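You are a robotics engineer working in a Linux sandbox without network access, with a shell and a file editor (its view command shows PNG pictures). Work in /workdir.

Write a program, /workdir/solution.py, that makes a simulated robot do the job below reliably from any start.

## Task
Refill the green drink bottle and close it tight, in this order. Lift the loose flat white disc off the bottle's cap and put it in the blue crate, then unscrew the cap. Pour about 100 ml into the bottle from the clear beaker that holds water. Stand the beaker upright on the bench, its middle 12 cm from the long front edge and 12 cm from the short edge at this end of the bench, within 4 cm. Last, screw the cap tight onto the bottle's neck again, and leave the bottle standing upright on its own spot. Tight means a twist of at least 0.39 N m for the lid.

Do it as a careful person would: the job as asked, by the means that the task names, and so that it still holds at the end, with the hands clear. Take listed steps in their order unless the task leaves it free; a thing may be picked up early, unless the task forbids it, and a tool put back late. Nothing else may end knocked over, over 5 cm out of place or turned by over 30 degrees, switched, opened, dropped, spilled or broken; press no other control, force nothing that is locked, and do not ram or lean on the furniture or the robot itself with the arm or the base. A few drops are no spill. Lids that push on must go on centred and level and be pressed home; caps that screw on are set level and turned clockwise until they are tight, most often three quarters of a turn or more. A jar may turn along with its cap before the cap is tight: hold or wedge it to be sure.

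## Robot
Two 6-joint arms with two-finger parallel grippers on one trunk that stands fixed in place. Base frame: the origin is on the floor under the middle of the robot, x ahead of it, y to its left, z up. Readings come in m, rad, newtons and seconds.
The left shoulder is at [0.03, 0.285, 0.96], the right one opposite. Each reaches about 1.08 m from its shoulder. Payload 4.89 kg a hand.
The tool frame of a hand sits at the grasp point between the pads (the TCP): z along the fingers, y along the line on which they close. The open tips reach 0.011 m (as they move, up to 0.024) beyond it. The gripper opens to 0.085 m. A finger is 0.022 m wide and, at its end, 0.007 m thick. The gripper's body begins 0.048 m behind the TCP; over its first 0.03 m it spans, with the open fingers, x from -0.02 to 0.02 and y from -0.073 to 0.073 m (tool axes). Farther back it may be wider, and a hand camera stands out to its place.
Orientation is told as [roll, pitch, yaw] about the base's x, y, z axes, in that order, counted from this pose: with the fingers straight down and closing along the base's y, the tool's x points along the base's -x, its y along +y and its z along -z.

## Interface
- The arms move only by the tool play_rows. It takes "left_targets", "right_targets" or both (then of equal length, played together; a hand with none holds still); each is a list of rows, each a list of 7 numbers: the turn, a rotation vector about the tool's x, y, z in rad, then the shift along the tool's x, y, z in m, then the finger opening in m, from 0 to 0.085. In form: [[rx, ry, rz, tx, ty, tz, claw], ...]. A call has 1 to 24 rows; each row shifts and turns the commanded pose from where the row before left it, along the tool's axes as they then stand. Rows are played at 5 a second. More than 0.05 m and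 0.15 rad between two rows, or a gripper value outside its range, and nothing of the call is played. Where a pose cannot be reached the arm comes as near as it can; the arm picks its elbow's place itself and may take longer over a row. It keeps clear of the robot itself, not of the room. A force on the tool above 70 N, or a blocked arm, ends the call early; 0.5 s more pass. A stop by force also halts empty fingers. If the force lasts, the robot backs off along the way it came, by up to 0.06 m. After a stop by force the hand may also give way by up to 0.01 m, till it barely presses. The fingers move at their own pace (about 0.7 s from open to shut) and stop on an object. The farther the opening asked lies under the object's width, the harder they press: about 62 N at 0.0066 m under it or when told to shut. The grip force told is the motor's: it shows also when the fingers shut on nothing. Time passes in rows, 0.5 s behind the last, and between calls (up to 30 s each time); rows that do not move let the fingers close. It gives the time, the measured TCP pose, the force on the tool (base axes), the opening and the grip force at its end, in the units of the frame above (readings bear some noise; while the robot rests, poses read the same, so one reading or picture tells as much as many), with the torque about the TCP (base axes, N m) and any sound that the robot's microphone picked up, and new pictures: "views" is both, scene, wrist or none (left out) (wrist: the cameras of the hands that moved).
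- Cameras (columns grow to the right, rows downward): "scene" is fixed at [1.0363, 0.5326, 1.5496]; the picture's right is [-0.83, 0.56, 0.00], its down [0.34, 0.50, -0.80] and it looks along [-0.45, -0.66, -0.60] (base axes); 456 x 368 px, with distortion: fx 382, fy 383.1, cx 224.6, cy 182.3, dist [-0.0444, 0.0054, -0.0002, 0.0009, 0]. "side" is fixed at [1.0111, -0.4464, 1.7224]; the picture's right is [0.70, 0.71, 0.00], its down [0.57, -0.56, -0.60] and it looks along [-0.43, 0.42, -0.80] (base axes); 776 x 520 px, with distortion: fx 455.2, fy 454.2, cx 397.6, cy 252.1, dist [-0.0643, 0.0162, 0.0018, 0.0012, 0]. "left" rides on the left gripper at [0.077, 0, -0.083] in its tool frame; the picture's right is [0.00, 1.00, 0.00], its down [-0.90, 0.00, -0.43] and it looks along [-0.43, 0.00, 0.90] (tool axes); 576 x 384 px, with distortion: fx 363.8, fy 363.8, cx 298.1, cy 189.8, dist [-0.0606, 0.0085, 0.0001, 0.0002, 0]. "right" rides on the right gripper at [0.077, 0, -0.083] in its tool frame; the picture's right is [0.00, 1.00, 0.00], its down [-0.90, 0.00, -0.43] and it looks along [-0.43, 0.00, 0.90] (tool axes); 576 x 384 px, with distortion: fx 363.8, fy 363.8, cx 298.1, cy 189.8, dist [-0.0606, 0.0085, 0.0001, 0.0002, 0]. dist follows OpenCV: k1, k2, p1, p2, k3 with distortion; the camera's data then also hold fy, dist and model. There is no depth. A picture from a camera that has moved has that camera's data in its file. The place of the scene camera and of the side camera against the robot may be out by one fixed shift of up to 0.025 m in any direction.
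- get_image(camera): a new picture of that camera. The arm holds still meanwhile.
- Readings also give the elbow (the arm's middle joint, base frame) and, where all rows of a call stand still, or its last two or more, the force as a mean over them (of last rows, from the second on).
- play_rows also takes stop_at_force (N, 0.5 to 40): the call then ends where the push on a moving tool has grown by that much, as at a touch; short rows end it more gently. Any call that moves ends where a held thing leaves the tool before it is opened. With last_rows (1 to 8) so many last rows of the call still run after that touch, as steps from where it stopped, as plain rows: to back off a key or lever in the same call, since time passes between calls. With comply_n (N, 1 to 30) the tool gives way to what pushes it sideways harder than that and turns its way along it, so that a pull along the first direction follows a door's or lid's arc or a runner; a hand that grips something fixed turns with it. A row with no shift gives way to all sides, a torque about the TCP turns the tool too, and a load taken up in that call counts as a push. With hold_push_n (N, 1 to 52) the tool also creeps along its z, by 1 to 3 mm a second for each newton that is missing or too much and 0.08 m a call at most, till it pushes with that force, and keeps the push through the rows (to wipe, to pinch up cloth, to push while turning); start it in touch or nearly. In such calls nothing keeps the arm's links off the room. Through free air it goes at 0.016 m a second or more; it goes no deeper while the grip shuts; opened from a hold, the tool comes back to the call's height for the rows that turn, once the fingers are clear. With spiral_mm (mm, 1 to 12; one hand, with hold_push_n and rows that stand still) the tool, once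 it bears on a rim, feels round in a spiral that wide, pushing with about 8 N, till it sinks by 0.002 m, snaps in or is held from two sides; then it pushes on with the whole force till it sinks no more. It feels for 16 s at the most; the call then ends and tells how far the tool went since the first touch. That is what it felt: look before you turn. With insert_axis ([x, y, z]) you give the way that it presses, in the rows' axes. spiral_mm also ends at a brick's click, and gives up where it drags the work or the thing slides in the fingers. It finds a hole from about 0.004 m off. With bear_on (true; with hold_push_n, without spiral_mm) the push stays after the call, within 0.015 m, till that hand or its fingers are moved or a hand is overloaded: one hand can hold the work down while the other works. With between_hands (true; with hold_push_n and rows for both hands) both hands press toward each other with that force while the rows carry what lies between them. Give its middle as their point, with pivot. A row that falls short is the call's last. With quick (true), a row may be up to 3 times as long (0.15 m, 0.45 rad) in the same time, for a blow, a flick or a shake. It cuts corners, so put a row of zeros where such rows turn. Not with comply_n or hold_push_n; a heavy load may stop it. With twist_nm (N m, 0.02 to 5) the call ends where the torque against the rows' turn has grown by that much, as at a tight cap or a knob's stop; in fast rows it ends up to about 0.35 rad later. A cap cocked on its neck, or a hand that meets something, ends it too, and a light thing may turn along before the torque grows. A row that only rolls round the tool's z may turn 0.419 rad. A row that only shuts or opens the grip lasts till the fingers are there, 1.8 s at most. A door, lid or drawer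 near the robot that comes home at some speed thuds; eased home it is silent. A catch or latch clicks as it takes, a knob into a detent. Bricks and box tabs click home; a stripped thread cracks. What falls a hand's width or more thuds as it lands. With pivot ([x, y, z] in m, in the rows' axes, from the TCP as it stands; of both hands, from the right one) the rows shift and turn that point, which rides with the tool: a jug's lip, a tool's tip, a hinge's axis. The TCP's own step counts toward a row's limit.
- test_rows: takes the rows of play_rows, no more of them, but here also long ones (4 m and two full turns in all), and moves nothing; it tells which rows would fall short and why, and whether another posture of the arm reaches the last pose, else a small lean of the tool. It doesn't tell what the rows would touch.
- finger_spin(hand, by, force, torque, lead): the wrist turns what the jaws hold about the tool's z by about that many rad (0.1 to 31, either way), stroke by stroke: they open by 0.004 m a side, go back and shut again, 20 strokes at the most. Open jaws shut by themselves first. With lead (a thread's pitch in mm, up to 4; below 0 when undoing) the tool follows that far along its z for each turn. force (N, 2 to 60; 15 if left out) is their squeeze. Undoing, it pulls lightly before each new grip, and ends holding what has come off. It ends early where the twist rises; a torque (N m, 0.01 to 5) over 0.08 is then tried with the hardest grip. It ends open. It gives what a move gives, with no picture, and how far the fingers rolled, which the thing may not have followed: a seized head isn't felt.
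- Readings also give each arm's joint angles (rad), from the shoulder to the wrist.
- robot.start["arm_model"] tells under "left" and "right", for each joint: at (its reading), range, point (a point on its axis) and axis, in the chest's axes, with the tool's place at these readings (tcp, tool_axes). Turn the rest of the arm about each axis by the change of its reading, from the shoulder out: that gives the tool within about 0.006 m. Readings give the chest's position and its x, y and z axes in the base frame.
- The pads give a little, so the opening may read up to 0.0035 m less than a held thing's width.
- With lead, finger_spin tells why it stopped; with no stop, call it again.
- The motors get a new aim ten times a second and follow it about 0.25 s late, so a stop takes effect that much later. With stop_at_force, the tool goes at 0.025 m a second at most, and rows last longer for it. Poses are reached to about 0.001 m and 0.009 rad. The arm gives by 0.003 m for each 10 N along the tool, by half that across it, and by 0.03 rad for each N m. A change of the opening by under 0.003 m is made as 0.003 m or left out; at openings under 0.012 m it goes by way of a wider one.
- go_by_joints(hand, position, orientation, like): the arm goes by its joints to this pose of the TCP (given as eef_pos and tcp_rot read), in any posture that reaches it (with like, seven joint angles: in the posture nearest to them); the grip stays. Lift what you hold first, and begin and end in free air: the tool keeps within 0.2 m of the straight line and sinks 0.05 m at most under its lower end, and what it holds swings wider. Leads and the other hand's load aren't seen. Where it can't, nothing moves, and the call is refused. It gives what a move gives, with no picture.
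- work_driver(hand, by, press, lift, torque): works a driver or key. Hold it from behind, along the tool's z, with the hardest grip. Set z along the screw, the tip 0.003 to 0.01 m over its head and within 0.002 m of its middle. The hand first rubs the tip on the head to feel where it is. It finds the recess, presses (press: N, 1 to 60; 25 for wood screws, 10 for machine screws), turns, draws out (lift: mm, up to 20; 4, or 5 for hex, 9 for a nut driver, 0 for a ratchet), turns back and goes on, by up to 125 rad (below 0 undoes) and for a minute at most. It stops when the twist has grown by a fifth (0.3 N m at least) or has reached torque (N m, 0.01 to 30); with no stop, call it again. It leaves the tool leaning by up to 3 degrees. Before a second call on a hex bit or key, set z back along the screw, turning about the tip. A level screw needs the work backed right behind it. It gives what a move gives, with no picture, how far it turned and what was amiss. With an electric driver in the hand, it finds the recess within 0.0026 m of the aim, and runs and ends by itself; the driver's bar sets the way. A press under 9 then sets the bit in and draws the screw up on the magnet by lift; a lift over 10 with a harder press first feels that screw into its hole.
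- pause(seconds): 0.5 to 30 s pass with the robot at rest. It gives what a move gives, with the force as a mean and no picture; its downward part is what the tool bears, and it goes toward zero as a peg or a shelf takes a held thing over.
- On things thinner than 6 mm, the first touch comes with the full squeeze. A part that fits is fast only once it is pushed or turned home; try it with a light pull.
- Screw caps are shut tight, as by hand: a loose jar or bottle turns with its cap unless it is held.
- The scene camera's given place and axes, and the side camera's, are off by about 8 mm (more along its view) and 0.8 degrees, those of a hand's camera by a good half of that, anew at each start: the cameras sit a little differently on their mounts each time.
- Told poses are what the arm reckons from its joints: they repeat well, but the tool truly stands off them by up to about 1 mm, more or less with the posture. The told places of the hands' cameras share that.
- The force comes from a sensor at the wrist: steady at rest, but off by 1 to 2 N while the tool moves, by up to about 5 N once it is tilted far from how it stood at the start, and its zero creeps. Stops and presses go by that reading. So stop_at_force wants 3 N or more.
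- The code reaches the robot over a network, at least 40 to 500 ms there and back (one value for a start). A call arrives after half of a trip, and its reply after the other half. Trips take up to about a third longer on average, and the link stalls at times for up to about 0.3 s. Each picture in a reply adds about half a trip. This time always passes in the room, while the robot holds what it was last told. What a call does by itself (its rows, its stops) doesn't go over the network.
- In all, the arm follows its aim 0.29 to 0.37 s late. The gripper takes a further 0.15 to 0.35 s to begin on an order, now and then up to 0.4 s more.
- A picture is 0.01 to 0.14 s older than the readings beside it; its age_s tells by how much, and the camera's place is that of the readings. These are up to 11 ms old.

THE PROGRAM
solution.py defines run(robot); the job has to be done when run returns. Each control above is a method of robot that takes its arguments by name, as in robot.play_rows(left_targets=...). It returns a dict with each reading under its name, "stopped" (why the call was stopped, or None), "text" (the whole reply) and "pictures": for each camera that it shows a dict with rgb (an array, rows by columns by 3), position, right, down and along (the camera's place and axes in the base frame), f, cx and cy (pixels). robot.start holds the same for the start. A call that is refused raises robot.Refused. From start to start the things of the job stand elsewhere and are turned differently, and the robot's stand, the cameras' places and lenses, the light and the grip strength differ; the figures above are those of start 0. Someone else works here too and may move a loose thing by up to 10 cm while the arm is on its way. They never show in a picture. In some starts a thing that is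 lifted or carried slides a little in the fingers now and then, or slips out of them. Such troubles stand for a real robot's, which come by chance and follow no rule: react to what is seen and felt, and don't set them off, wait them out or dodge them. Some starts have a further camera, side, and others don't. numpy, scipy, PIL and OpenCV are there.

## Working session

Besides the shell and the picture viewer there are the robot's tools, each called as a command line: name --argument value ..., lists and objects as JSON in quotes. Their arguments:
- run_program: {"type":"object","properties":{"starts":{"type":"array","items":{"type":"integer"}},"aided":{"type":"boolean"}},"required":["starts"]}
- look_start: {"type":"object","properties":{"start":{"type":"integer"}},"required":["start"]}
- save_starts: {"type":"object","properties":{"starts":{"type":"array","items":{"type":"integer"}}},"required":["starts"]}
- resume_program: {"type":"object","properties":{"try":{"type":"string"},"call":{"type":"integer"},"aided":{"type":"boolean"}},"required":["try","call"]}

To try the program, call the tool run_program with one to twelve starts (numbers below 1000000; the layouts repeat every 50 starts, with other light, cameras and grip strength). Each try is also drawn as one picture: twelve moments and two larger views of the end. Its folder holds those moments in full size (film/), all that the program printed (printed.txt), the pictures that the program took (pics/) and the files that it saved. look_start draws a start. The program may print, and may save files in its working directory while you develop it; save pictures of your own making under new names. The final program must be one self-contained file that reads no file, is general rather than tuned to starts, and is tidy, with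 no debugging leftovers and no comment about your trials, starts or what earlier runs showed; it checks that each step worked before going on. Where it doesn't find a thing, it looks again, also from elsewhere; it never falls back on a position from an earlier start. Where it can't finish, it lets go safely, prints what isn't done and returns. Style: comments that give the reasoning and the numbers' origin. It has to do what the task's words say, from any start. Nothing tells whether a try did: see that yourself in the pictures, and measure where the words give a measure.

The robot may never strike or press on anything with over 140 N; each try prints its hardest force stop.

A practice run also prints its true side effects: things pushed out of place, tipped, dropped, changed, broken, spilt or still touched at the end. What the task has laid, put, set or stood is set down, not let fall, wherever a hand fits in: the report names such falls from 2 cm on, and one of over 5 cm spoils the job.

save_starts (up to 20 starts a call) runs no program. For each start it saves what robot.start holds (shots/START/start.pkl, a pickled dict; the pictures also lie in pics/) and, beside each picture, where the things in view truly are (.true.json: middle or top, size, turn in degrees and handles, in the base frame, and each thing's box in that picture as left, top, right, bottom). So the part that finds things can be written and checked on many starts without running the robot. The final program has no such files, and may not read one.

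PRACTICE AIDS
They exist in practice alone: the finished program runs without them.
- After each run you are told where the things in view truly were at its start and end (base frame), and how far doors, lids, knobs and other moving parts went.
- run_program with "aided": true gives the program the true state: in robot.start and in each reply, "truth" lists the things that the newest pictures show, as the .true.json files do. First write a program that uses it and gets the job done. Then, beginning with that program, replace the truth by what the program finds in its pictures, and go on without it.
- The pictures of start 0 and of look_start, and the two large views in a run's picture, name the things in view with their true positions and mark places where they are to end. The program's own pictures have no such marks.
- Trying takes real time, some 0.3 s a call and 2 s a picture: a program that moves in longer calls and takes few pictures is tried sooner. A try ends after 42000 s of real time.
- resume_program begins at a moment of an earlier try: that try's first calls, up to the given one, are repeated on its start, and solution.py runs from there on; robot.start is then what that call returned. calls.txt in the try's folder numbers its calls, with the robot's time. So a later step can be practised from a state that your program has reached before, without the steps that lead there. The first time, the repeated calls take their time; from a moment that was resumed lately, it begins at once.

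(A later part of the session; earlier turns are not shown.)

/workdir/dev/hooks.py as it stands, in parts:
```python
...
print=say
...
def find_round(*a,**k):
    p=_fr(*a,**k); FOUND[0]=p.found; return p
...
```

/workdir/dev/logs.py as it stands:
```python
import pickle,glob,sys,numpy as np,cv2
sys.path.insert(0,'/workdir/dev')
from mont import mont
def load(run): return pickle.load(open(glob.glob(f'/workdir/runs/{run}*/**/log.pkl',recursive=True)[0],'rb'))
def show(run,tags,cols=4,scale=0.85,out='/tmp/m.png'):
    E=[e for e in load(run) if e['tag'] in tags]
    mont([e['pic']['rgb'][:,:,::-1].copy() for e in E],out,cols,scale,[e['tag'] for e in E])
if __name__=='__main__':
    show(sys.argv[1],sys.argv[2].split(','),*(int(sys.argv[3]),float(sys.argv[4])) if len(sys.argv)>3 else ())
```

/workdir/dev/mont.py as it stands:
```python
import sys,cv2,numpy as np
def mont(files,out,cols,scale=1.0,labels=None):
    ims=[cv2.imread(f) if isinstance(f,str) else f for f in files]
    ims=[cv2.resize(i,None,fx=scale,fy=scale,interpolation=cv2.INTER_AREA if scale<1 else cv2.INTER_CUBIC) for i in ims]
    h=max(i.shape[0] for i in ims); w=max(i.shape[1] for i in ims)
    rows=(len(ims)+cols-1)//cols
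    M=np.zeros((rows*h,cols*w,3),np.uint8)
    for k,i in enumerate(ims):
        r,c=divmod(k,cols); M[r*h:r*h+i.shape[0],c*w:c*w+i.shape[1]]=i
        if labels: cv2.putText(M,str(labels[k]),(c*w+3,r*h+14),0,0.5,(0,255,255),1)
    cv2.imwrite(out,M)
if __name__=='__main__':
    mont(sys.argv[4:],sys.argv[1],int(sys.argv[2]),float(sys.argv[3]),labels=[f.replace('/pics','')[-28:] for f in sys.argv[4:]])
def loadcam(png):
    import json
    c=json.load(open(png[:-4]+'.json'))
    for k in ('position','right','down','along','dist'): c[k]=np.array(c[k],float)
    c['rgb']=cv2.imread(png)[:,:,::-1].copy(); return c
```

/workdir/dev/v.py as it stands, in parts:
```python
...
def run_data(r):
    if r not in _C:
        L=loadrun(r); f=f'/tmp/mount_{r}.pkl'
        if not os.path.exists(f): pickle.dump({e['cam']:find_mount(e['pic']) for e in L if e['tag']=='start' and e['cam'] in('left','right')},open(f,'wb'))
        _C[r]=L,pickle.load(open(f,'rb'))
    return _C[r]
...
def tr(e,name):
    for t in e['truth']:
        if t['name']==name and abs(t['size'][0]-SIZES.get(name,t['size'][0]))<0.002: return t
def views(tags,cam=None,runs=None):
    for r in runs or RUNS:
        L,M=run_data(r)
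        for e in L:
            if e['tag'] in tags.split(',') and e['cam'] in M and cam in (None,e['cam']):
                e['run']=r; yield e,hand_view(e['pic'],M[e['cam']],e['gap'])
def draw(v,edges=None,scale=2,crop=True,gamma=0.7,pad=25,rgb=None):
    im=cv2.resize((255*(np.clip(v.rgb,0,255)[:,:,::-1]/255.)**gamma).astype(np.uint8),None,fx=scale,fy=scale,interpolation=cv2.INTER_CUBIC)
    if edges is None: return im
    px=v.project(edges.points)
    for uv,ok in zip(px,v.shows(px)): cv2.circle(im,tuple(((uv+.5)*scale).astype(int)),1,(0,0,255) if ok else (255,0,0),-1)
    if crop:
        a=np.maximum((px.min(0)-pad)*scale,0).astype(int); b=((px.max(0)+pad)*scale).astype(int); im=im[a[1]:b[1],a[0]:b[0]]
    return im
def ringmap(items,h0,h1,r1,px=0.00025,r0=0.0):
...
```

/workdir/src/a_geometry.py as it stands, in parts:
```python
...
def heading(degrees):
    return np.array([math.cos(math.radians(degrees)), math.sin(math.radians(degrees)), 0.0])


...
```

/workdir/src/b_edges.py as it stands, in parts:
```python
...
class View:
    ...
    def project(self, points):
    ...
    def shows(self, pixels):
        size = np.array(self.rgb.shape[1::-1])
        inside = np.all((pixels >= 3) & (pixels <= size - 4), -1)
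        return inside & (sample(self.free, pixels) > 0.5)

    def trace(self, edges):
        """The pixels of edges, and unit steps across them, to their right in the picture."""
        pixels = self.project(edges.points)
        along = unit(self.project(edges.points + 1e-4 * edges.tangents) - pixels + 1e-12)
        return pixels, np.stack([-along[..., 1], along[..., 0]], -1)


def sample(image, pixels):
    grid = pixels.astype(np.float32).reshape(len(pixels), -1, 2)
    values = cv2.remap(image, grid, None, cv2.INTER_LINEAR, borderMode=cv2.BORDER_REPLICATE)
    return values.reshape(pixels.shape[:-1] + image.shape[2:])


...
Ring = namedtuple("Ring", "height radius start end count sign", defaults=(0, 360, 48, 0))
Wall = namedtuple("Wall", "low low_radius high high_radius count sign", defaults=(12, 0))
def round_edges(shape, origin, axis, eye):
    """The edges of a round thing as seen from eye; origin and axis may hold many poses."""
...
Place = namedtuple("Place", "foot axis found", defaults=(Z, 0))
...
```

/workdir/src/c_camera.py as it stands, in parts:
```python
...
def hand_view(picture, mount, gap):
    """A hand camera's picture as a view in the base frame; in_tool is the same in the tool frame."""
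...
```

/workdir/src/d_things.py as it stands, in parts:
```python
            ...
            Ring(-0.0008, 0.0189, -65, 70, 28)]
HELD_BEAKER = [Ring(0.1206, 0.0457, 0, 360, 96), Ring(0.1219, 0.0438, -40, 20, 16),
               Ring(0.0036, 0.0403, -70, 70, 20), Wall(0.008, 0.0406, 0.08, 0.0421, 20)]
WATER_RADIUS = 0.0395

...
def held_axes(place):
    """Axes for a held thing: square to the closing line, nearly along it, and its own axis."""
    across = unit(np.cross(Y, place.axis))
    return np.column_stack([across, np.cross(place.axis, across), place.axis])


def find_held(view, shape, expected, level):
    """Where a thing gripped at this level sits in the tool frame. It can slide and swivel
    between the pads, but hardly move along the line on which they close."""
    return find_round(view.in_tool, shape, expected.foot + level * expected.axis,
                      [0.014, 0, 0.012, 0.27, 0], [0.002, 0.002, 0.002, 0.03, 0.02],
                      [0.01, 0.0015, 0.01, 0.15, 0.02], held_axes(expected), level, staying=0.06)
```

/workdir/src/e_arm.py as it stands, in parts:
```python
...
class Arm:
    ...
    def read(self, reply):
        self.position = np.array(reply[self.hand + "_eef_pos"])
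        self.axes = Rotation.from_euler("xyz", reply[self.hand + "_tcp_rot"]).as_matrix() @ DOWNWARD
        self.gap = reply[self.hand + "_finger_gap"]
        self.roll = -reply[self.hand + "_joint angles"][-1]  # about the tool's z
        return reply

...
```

View /tmp/m.png

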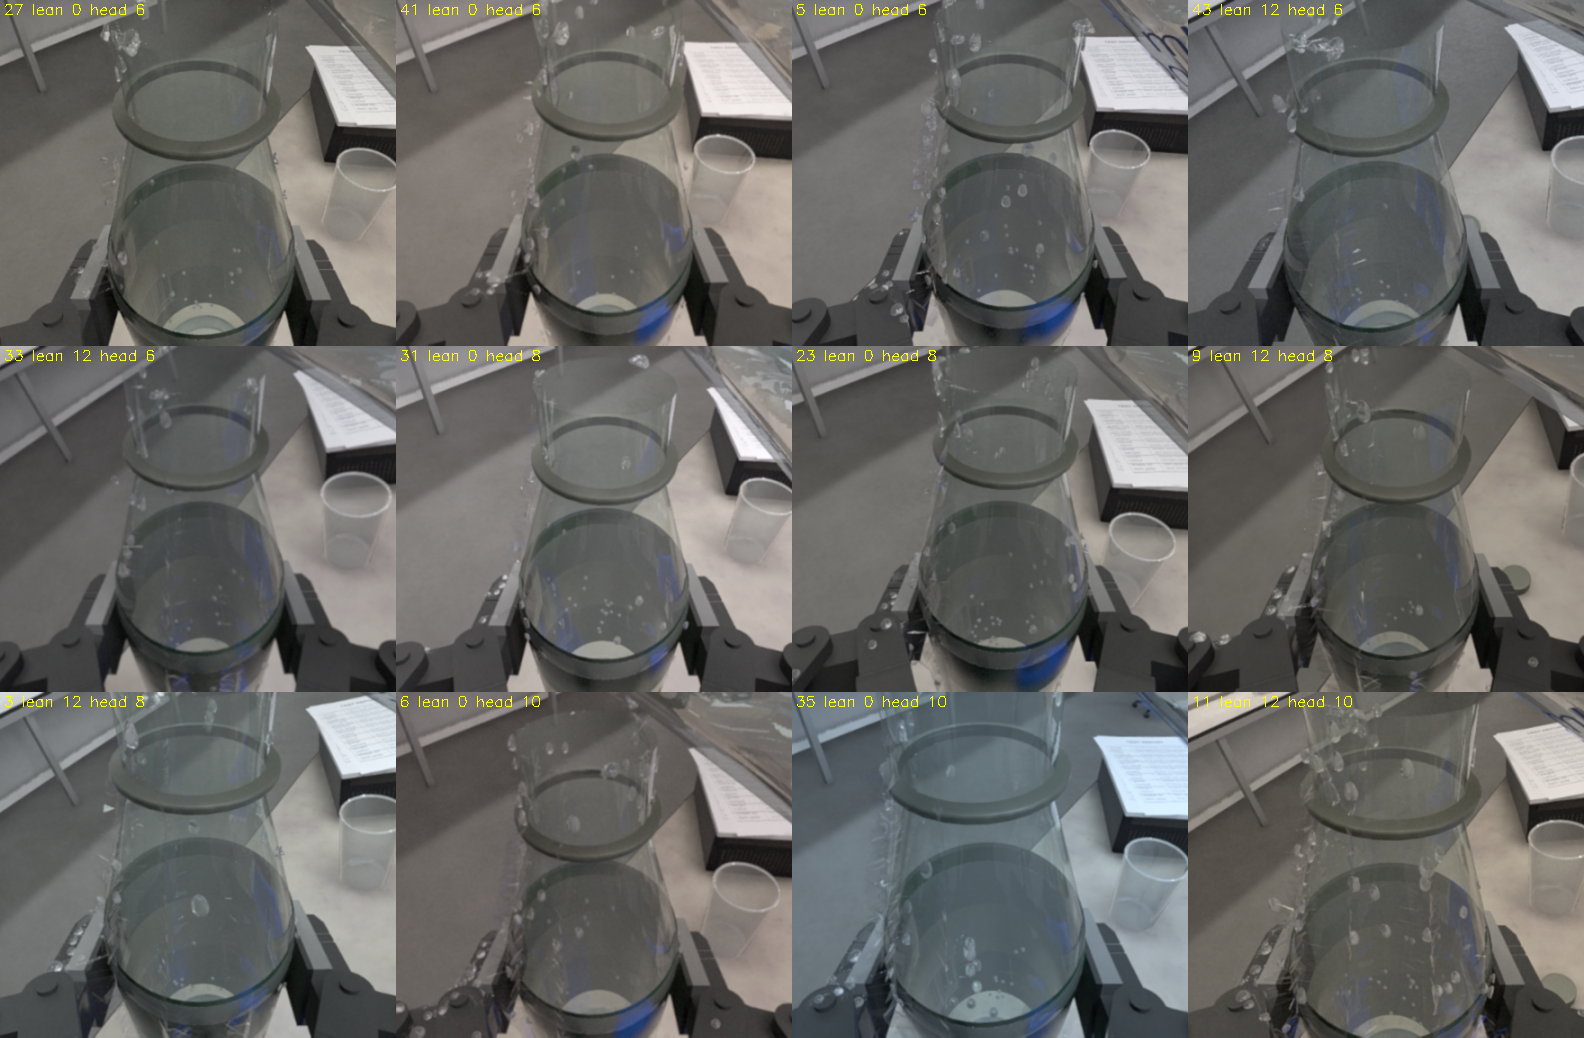

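View /workdir/runs/027_start35/film.png

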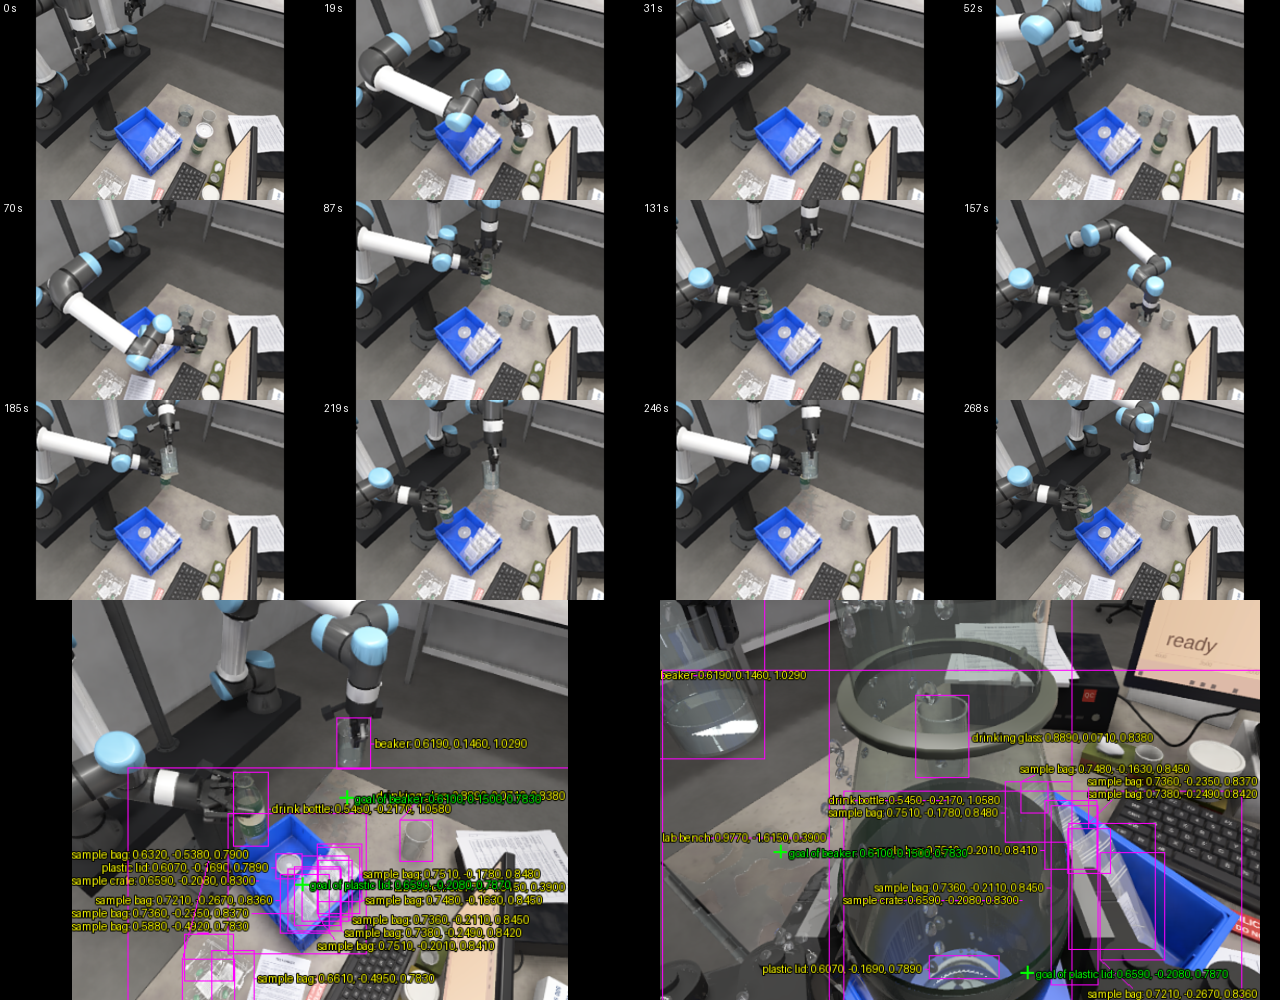

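```bash
cd /workdir && for d in runs/026_start27 runs/027_*; do echo -n "$d: "; grep -E "held pour/(pour_once/stroke|gauge|pour_once/present)" $d/log.txt | sed -E 's/.*(beaker|bottle) ([0-9.]+) moved.*err (\[[^]]*\]).*/\1 \2 \3/' | tr '\n' ' '; echo; done; cat > /tmp/a.py <<'E'
exec(open('/workdir/dev/v.py').read())
ims=[]
for e,v in list(views('pour/pick_beaker/gauge,pour/pour_once/stroke,pour/gauge','left',['027_start35']))[:3]:
    pl=find_held(v,HELD_BEAKER,Place(*e['held']),.11)
    ims.append(draw(v.in_tool,round_edges(HELD_BEAKER,pl.foot,pl.axis,v.in_tool.position),scale=2,crop=False,gamma=.8)[130:700,520:])
mont(ims,'/tmp/m.png',3,1)
E
python3 /tmp/a.py
```

```text
runs/026_start27: bottle 0.92 [-0.2 -0.4  0.4] beaker 0.78 [-0.2 -0.4 -0. ] beaker 0.78 [ 0.3  0.  -0.5] 
runs/027_start11: bottle 0.88 [-1.5 -0.8 -0.9] bottle 0.9 [-0.4 -0.6 -1.2] beaker 0.8 [ 0.6  0.8 -0.6] beaker 0.78 [0.3 1.3 0.1] 
runs/027_start23: bottle 0.91 [ 0.4  0.7 -0.7] beaker 0.84 [ 0.1 -0.3  1.6] beaker 0.79 [ 0.7 -1.3  1.3] 
runs/027_start3: bottle 0.91 [-0.  -0.  -1.2] beaker 0.8 [ 0.4 -0.2  1.1] beaker 0.74 [ 0.6 -0.   0.1] 
runs/027_start31: bottle 0.93 [ 0.1 -1.2 -0.7] beaker 0.78 [-0.3 -0.3  0.3] beaker 0.69 [ 0.4 -0.2 -0.2] 
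runs/027_start33: bottle 0.77 [-0.2  0.4 -0.1] beaker 0.76 [ 0.6 -0.2  0.2] beaker 0.73 [0.5 0.3 0.1] 
runs/027_start35: bottle 0.79 [-0.2 -0.5 -1. ] beaker 0.78 [ 1.8 -0.9 -2. ] beaker 0.73 [ 0.8  0.8 -3.3] bottle 0.8 [ 0.1  0.2 -0.5] beaker 0.78 [ 0.5  0.7 -0. ] beaker 0.73 [ 0.5  0.3 -3.5] 
runs/027_start41: bottle 0.65 [-1.   0.8 -0.9] beaker 0.76 [-0.3 -0.8 -0.1] beaker 0.79 [ 0.2 -0.4  0.6] 
runs/027_start43: bottle 0.88 [-0.5 -0.7 -0.1] beaker 0.85 [ 0.4  0.4 -0.6] beaker 0.76 [-0.  -0.  -0.3] 
runs/027_start5: bottle 0.85 [-0.9  0.  -0.7] beaker 0.75 [-0.7 -0.4 -0.5] beaker 0.83 [-0.2 -0.2 -0.3] 
runs/027_start6: bottle 0.84 [ 0.4 -0.1 -0.4] beaker 0.77 [0.7 0.2 1.1] beaker 0.75 [ 0.9 -0.1  0.3] 
runs/027_start77: bottle 0.83 [-0.8  0.5 -1.2] bottle 0.85 [-0.6  0.7 -1.5] beaker 0.82 [ 0.2 -0.1  0.3] beaker 0.8 [-0.2 -0.2  0.1] 
runs/027_start9: bottle 0.8 [-0.5  0.2 -0.5] bottle 0.79 [-0.1  0.1 -0.7] beaker 0.8 [-0.1 -0.5  0.1] beaker 0.84 [-0.1 -0.2 -0.2] 
```

View /tmp/m.png

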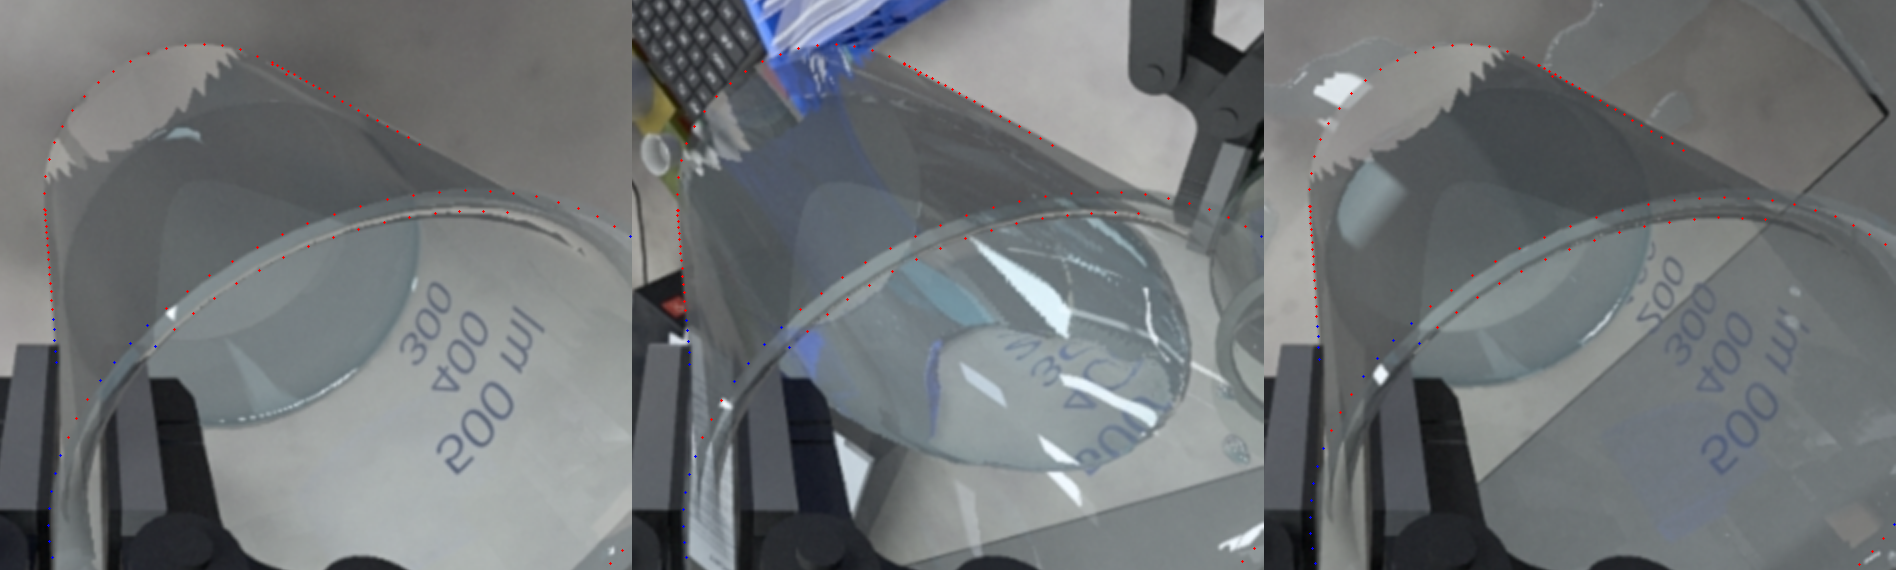

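```bash
cd /workdir && cat > dev/heldb.py <<'E'
exec(open('/workdir/dev/v.py').read())
RS=[os.path.basename(d) for d in sorted(glob.glob('/workdir/runs/02[1367]_*'))]
DATA=[]
for r in RS:
    L,M=run_data(r)
    for e in L:
        if e['cam']=='left' and e.get('load')=='beaker' and tr(e,'beaker'):
            e['run']=r; DATA.append((e,hand_view(e['pic'],M['left'],e['gap'])))
def bench(fn,show=6):
    E=[];F=[]
    for e,v in DATA:
        pl=fn(v,Place(*e['held'])); E.append((pl.foot+.061*pl.axis-(np.array(tr(e,'beaker')['centre'])-e['p'])@e['R'])*1000); F.append(pl.found)
    E=np.array(E); n=np.linalg.norm(E-np.median(E,0),axis=1)
    print(len(E),'median',np.median(E,0),'sd',E.std(0),'p95',np.percentile(n,95).round(1),'found',np.min(F).round(2),np.mean(F).round(2),[(DATA[k][0]['run'][9:],n[k].round(1)) for k in np.argsort(-n)[:show]])
    return E
E
cat > /tmp/a.py <<'E'
exec(open('/workdir/dev/heldb.py').read())
E=bench(lambda v,p:find_held(v,HELD_BEAKER,p,.11))
its=[]
for (e,v),er in zip(DATA,E):
    if np.linalg.norm(er)<1.2:
        pl=find_held(v,HELD_BEAKER,Place(*e['held']),.11); its.append((v.in_tool,pl.foot,pl.axis))
im=ringmap(its[::3],0.105,0.128,0.052,px=0.00006,r0=0.036)
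# unwrapped wall with graduations
ims=[im]
for e,v in [d for d in DATA if d[0]['run']=='027_start35' and 'gauge' in d[0]['tag']][:2]:
    foot=np.array(tr(e,'beaker')['centre'])-.061*Z
    H=np.arange(.125,.0,-.00017); A=np.radians(np.arange(60,200,.4))
    P=foot+H[:,None,None]*Z+(0.0405+0.0235*H)[:,None,None]*np.stack([np.cos(A),np.sin(A),0*A],-1)
    u=sample(v.rgb,v.project(P))[:,:,::-1].astype(np.uint8).copy()
    for h in range(10,125,10): y=int((.125-h/1000)/.00017); u[y,::6]=(0,0,255); cv2.putText(u,str(h),(0,y-2),0,.4,(0,255,255))
    ims.append(u)
mont(ims,'/tmp/m.png',3,1)
E
python3 /tmp/a.py
```

```text
133 median [-0.09 -0.07  0.11] sd [0.6  0.49 0.99] p95 2.8 found 0.65 0.8 [('35', np.float64(3.9)), ('35', np.float64(3.6)), ('35', np.float64(3.5)), ('35', np.float64(3.4)), ('35', np.float64(3.4)), ('35', np.float64(3.3))]
```

View /tmp/m.png

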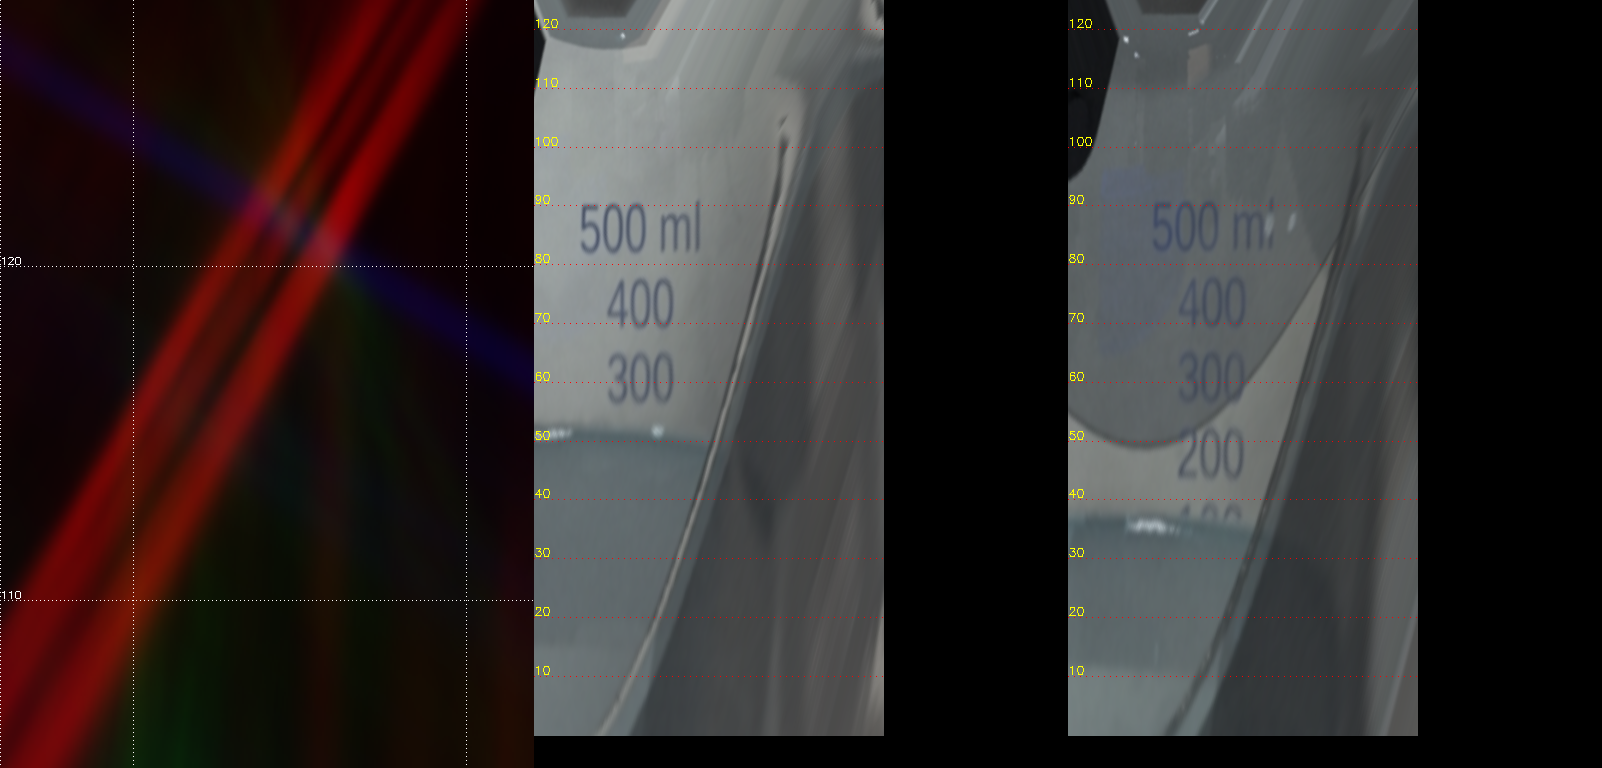

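```bash
cd /workdir && cat > /tmp/a.py <<'E'
exec(open('/workdir/dev/heldb.py').read())
def fh(shape,staying=0.06,full=0.04):
    return lambda view,expected: find_round(view.in_tool, shape, expected.foot + .11 * expected.axis,[0.014, 0, 0.012, 0.27, 0], [0.002, 0.002, 0.002, 0.03, 0.02],[0.01, 0.0015, 0.01, 0.15, 0.02], held_axes(expected), .11, staying=staying,full=full)
DATA=DATA[::2]+[d for d in DATA[1::2] if d[0]['run']=='027_start35']
print('staying .02'); bench(fh(HELD_BEAKER,0.02))
print('full .08'); bench(fh(HELD_BEAKER,0.06,0.08))
S=[Ring(0.1206, 0.0457, 0, 360, 96), Ring(0.1219, 0.0438, -40, 20, 16),Ring(0.0036, 0.0403, -70, 70, 20), Wall(0.008, 0.0406, 0.08, 0.0421, 20)]
for e,v in DATA[:1]+DATA[-1:]:
    p=Place(*e['held'])
    for R in S[:3]:
        ed=round_edges([R._replace(start=0,end=360,count=36)],p.foot,p.axis,v.in_tool.position); print(''.join('x' if k else '.' for k in v.shows(v.in_tool.project(ed.points))))
# signed profile across the rim by arc
for a0,a1 in [(-60,-40),(-40,-20),(-20,0),(0,20),(20,40),(40,60),(150,170),(170,190),(190,210),(210,230),(230,250)]:
    out=[]
    for e,v in DATA:
        if e['run']=='027_start35': continue
        if 'pl' not in e: e['pl']=find_held(v,HELD_BEAKER,Place(*e['held']),.11)
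        p=e['pl']; ed=round_edges([Ring(.1206,.0457,a0,a1,10)],p.foot,p.axis,v.in_tool.position); px,ac=v.in_tool.trace(ed)
        if v.shows(px).mean()<.7: continue
        st=np.arange(-16,5.1,1); pr=np.log(sample(v.rgb,px[:,None]+st[:,None]*ac[:,None])+12).mean((0,2)); out.append(np.gradient(pr))
    if len(out)>5: o=np.array(out); print(a0,len(o),'mean',' '.join('%3d'%(x*100) for x in o.mean(0))); print('       abs ',' '.join('%3d'%(x*100) for x in abs(o).mean(0)))
E
time python3 /tmp/a.py
```

```text
staying .02
73 median [-0.16 -0.07  0.16] sd [0.74 0.46 1.77] p95 3.5 found 0.54 0.78 [('20', np.float64(11.4)), ('35', np.float64(5.4)), ('35', np.float64(3.9)), ('35', np.float64(3.6)), ('35', np.float64(3.4)), ('35', np.float64(3.4))]
full .08
73 median [-0.17 -0.08  0.2 ] sd [0.67 0.47 1.12] p95 3.2 found 0.68 0.8 [('35', np.float64(3.8)), ('35', np.float64(3.4)), ('35', np.float64(3.3)), ('35', np.float64(3.2)), ('35', np.float64(3.2)), ('7', np.float64(2.9))]
xx.x....xx.........xxxxx.....xxxxxxx
xx..xx.xx..........xxxxx.....xxxxxxx
xxxxxxxxxxxxxxxxxxxxxxxxxxxxxxxxxxxx
xx.x....x...........xxx.......xxxxxx
xx..x..xx...........xxx.......xxxxxx
xxxxxxxxxxxxxxxxxxxxxxxxxxxxxxxxxxxx
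-60 61 mean  -1   0   0   1   1   1   0   0   0   0   0   1   1   1   1   1   1   1   0   0   0   0
       abs    2   1   1   2   2   2   1   1   1   1   1   1   2   1   2   3   3   2   1   1   0   0
-40 61 mean  -2  -3  -4  -4  -3  -1   0  -1  -3  -2   0   0   0  -1  -1  -1  -1  -1   0   0   1   1
       abs    2   3   4   4   4   5   3   3   4   3   2   2   1   1   1   2   2   2   1   1   1   1
-20 61 mean   0   0   0   0   0  -2  -5  -5  -3  -1   1   3   2   0  -2  -7 -10  -8  -3   0   0   0
       abs    0   0   0   0   0   2   5   6   4   4   4   4   2   1   2   7  10   8   3   0   0   0
0 61 mean   0   0   0   0   0  -2  -5  -6  -3   0   3   5   3   0  -3  -8 -11  -8  -3   0   0   0
       abs    0   0   0   0   0   2   5   7   5   3   4   5   3   1   3   8  11   8   3   0   0   0
190 54 mean   0   0   0   0   0   0   0   0   0   0   0   0   0   0  -1  -5  -8  -5  -2   0   0   0
       abs    0   0   0   0   0   0   0   0   0   0   0   0   0   0   1   5   8   6   2   1   1   1
210 58 mean   0   0   0   0   0   0   0  -1  -1  -1   0   0   0   1   0  -3  -8  -9  -4  -1   0   0
       abs    1   1   1   1   0   1   1   1   1   1   0   1   1   2   3   4   8   9   5   1   0   0
230 28 mean   0   0   0   0   0   0   0   0   0   0   0   0   0   0   0  -3  -5  -4  -1   0   0   0
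       abs    0   0   0   0   0   0   0   0   0   0   0   0   0   0   1   3   5   4   1   0   0   0
real	2m15.449s
user	2m4.945s
sys	0m14.138s
```

```bash
cd /workdir && cat > /tmp/a.py <<'E'
exec(open('/workdir/dev/heldb.py').read())
def fh(shape,staying=0.06,full=0.04):
    return lambda view,expected: find_round(view.in_tool, shape, expected.foot + .11 * expected.axis,[0.014, 0, 0.012, 0.27, 0], [0.002, 0.002, 0.002, 0.03, 0.02],[0.01, 0.0015, 0.01, 0.15, 0.02], held_axes(expected), .11, staying=staying,full=full)
base=[Ring(0.0036, 0.0403, -70, 70, 20), Wall(0.008, 0.0406, 0.08, 0.0421, 20)]
A=[Ring(0.1206, 0.0457, -25, 25, 20,-1),Ring(0.1206, 0.0457, 185, 250, 28,-1),Ring(0.1206, 0.0457, -70, -25, 10)]
V={'a':A+[Ring(0.1219, 0.0438, -25, 20, 16,-1)]+base,
   'b':A+base,
   'c':A+[Ring(0.1219, 0.0438, -25, 20, 12,-1),Ring(0.1213, 0.04475, -22, 20, 12,1)]+base}
k=sys.argv[1:]
for n in k: print(n); bench(fh(V[n],0.06,0.06),10)
E
(python3 /tmp/a.py a c > /tmp/o1 &  python3 /tmp/a.py b > /tmp/o2; wait); cat /tmp/o1 /tmp/o2 | sed 's/np.float64//g'
```

```text
a
133 median [-0.04 -0.02  0.06] sd [0.54 0.49 0.73] p95 1.9 found 0.61 0.81 [('9', (3.7)), ('7', (2.9)), ('3', (2.8)), ('20', (2.6)), ('20', (2.4)), ('23', (2.1)), ('23', (2.1)), ('11', (1.8)), ('23', (1.8)), ('11', (1.8))]
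c
133 median [-0.07 -0.02  0.08] sd [0.54 0.49 0.72] p95 2.0 found 0.55 0.8 [('9', (3.6)), ('3', (2.8)), ('20', (2.6)), ('7', (2.2)), ('7', (2.1)), ('20', (2.1)), ('23', (2.0)), ('23', (2.0)), ('11', (1.8)), ('11', (1.7))]bash:  8339 Killed                     python3 /tmp/a.py b > /tmp/o2
```

```bash
cd /workdir && python3 - <<'E'
f='src/d_things.py'; s=open(f).read()
a=s.index('HELD_BEAKER = '); b=s.index('WATER_RADIUS = ')
s=s[:a]+'''HELD_BEAKER = [Ring(0.1206, 0.0457, -70, -25, 10), Ring(0.1206, 0.0457, -25, 25, 20, -1),
               Ring(0.1206, 0.0457, 185, 250, 28, -1), Ring(0.1219, 0.0438, -25, 20, 16, -1),
               Ring(0.0036, 0.0403, -70, 70, 20), Wall(0.008, 0.0406, 0.08, 0.0421, 20)]
'''+s[b:]
open(f,'w').write(s)
E
cat > /tmp/a.py <<'E'
exec(open('/workdir/dev/heldb.py').read())
E=bench(lambda v,p:find_held(v,HELD_BEAKER,p,.11),0)
for (e,v),er in zip(DATA,E):
    if np.linalg.norm(er)>1.9: print(e['run'],e['tag'],round(e['clock']),er)
S=np.array([(e['R']@er)@np.column_stack([heading(-50),heading(40),Z]) for (e,v),er in zip(DATA,E) if 'stroke' in e['tag']]); print(len(S),S.mean(0),S.std(0),abs(S).max(0))
E
python3 /tmp/a.py
```

```text
133 median [-0.07 -0.02  0.06] sd [0.57 0.49 0.86] p95 1.9 found 0.61 0.8 []
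021_start7 stand_beaker 237 [-0.68 -0.57  2.79]
023_start20 pour/stroke 221 [-0.03 -0.3   2.22]
023_start20 pour/stroke 222 [-0.06  0.03  2.66]
023_start20 pour/stroke 225 [-1.19  0.63  6.51]
027_start23 pour/hold_over_goal 239 [ 0.42 -1.31 -1.48]
027_start23 pour/gauge 239 [ 0.36 -1.34 -1.48]
027_start3 pour/pick_beaker/gauge 209 [-1.34  0.62 -2.39]
34 [ 0.31  0.2  -0.24] [1.03 0.64 0.98] [4.97 1.74 4.28]
```

```bash
cd /workdir && cat > /tmp/a.py <<'E'
exec(open('/workdir/dev/v.py').read())
ims=[]
for e,v in list(views('pour/stroke','left',['023_start20'])):
    pl=find_held(v,HELD_BEAKER,Place(*e['held']),.11); t=(np.array(tr(e,'beaker')['centre'])-e['p'])@e['R']
    print(round(e['clock']),(pl.foot+.061*pl.axis-t)*1000,(e['held'][0]+.061*e['held'][1]-t)*1000,pl.found,t*1000)
    ims.append(draw(v.in_tool,round_edges(HELD_BEAKER,pl.foot,pl.axis,v.in_tool.position),scale=2,crop=False,gamma=.8)[130:,520:])
mont([ims[0],ims[1],ims[-1]],'/tmp/m.png',3,.9)
E
python3 /tmp/a.py
```

```text
197 [ 0.45 -0.65  0.8 ] [ 0.35 -0.64  0.45] 0.7936507936507936 [-0.42 36.05 58.64]
221 [-0.03 -0.3   2.22] [ 0.24 -0.32  0.34] 0.6692913385826772 [-0.18 35.7  58.92]
222 [-0.06  0.03  2.66] [-0.4  -0.27  3.32] 0.6771653543307087 [-0.13 35.52 58.58]
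225 [-1.19  0.63  6.51] [ 0.59  0.21 -0.76] 0.6456692913385826 [-0.06 35.07 58.69]
```

View /tmp/m.png

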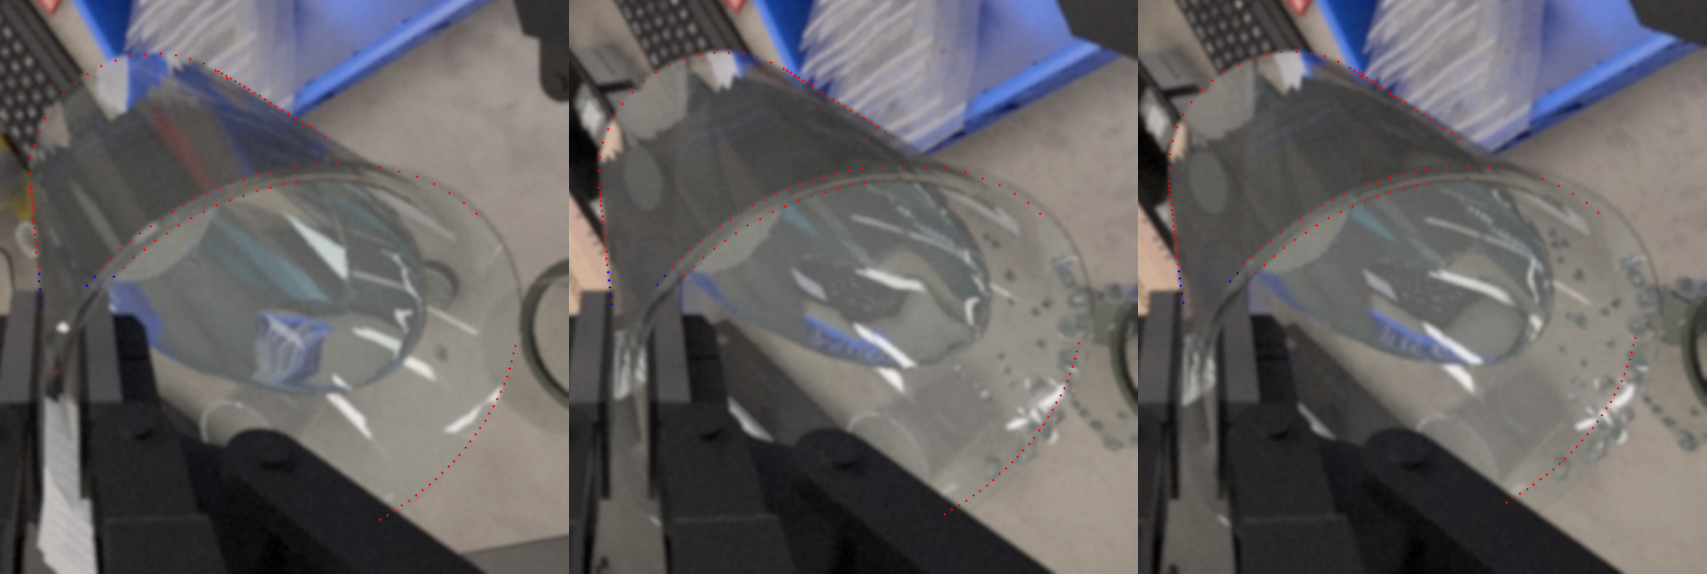

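```bash
cd /workdir && wc -l src/*.py dev/hooks.py dev/exp.py && cat build.sh && cat src/f_pour.py && cat dev/exp.py
```

```text
   42 src/a_geometry.py
  231 src/b_edges.py
   58 src/c_camera.py
  161 src/d_things.py
  165 src/e_arm.py
   32 src/f_pour.py
  579 src/g_job.py
   89 dev/hooks.py
    3 dev/exp.py
 1360 total
#!/bin/sh
# ./build.sh            the final program;   ./build.sh dev   with the development hooks
cd /workdir; cat src/*.py > solution.py
if [ "$1" = dev ]; then cat dev/hooks.py dev/exp.py >> solution.py; rm -rf /tmp/expids; mkdir -m 777 /tmp/expids; fi
python3 -c "import ast;ast.parse(open('/workdir/solution.py').read())"


# ---------------------------------------------------------------------------------------------
# Pouring. A degree of tilt frees about 10 ml, so the amount is set by the tilt and then checked
# on the wrist's scale. A slow trickle clings to the wall, so the stroke runs ahead of the level.
# ---------------------------------------------------------------------------------------------

AMOUNT = 100  # ml
NEWTONS_PER_ML = 0.00981
BEAKER_FLOOR = 0.004
LIP_RADIUS = 0.046
NECK_RADIUS = 0.015
POUR_LEAN = 0
POUR_HEAD = 8
POUR_LAG = 4
POUR_RATE = 25
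LIP_BEYOND = 0.006  # the lip stands past the mouth's middle, as the stream bends back under it
LIP_HEIGHT = 0.006


def volume_at(tilt):
    """The ml that the beaker keeps at this tilt (degrees), summed over slices across it."""
    offsets = np.linspace(-WATER_RADIUS, WATER_RADIUS, 201)
    depths = BEAKER_HEIGHT - BEAKER_FLOOR - (offsets + WATER_RADIUS) * math.tan(math.radians(tilt))
    widths = 2 * np.sqrt(np.maximum(WATER_RADIUS ** 2 - offsets ** 2, 0))
    return 1e6 * (np.maximum(depths, 0) * widths).sum() * (offsets[1] - offsets[0])


def tilt_for(volume):
    """The tilt at which this many ml reach the lip."""
    tilts = np.linspace(88, 0, 177)
    return np.interp(volume, [volume_at(tilt) for tilt in tilts], tilts)
STROKES=1
def C(lean,beyond,head,n,lag): return dict(POUR_LEAN=lean,LIP_BEYOND=beyond/1000,POUR_HEAD=head,POUR_RATE=100/n,POUR_LAG=lag)
EXP=[C(*g,*p) for p in [(6,6,3),(8,4,4),(10,2,5)] for g in [(0,6),(12,7.5)]]
```

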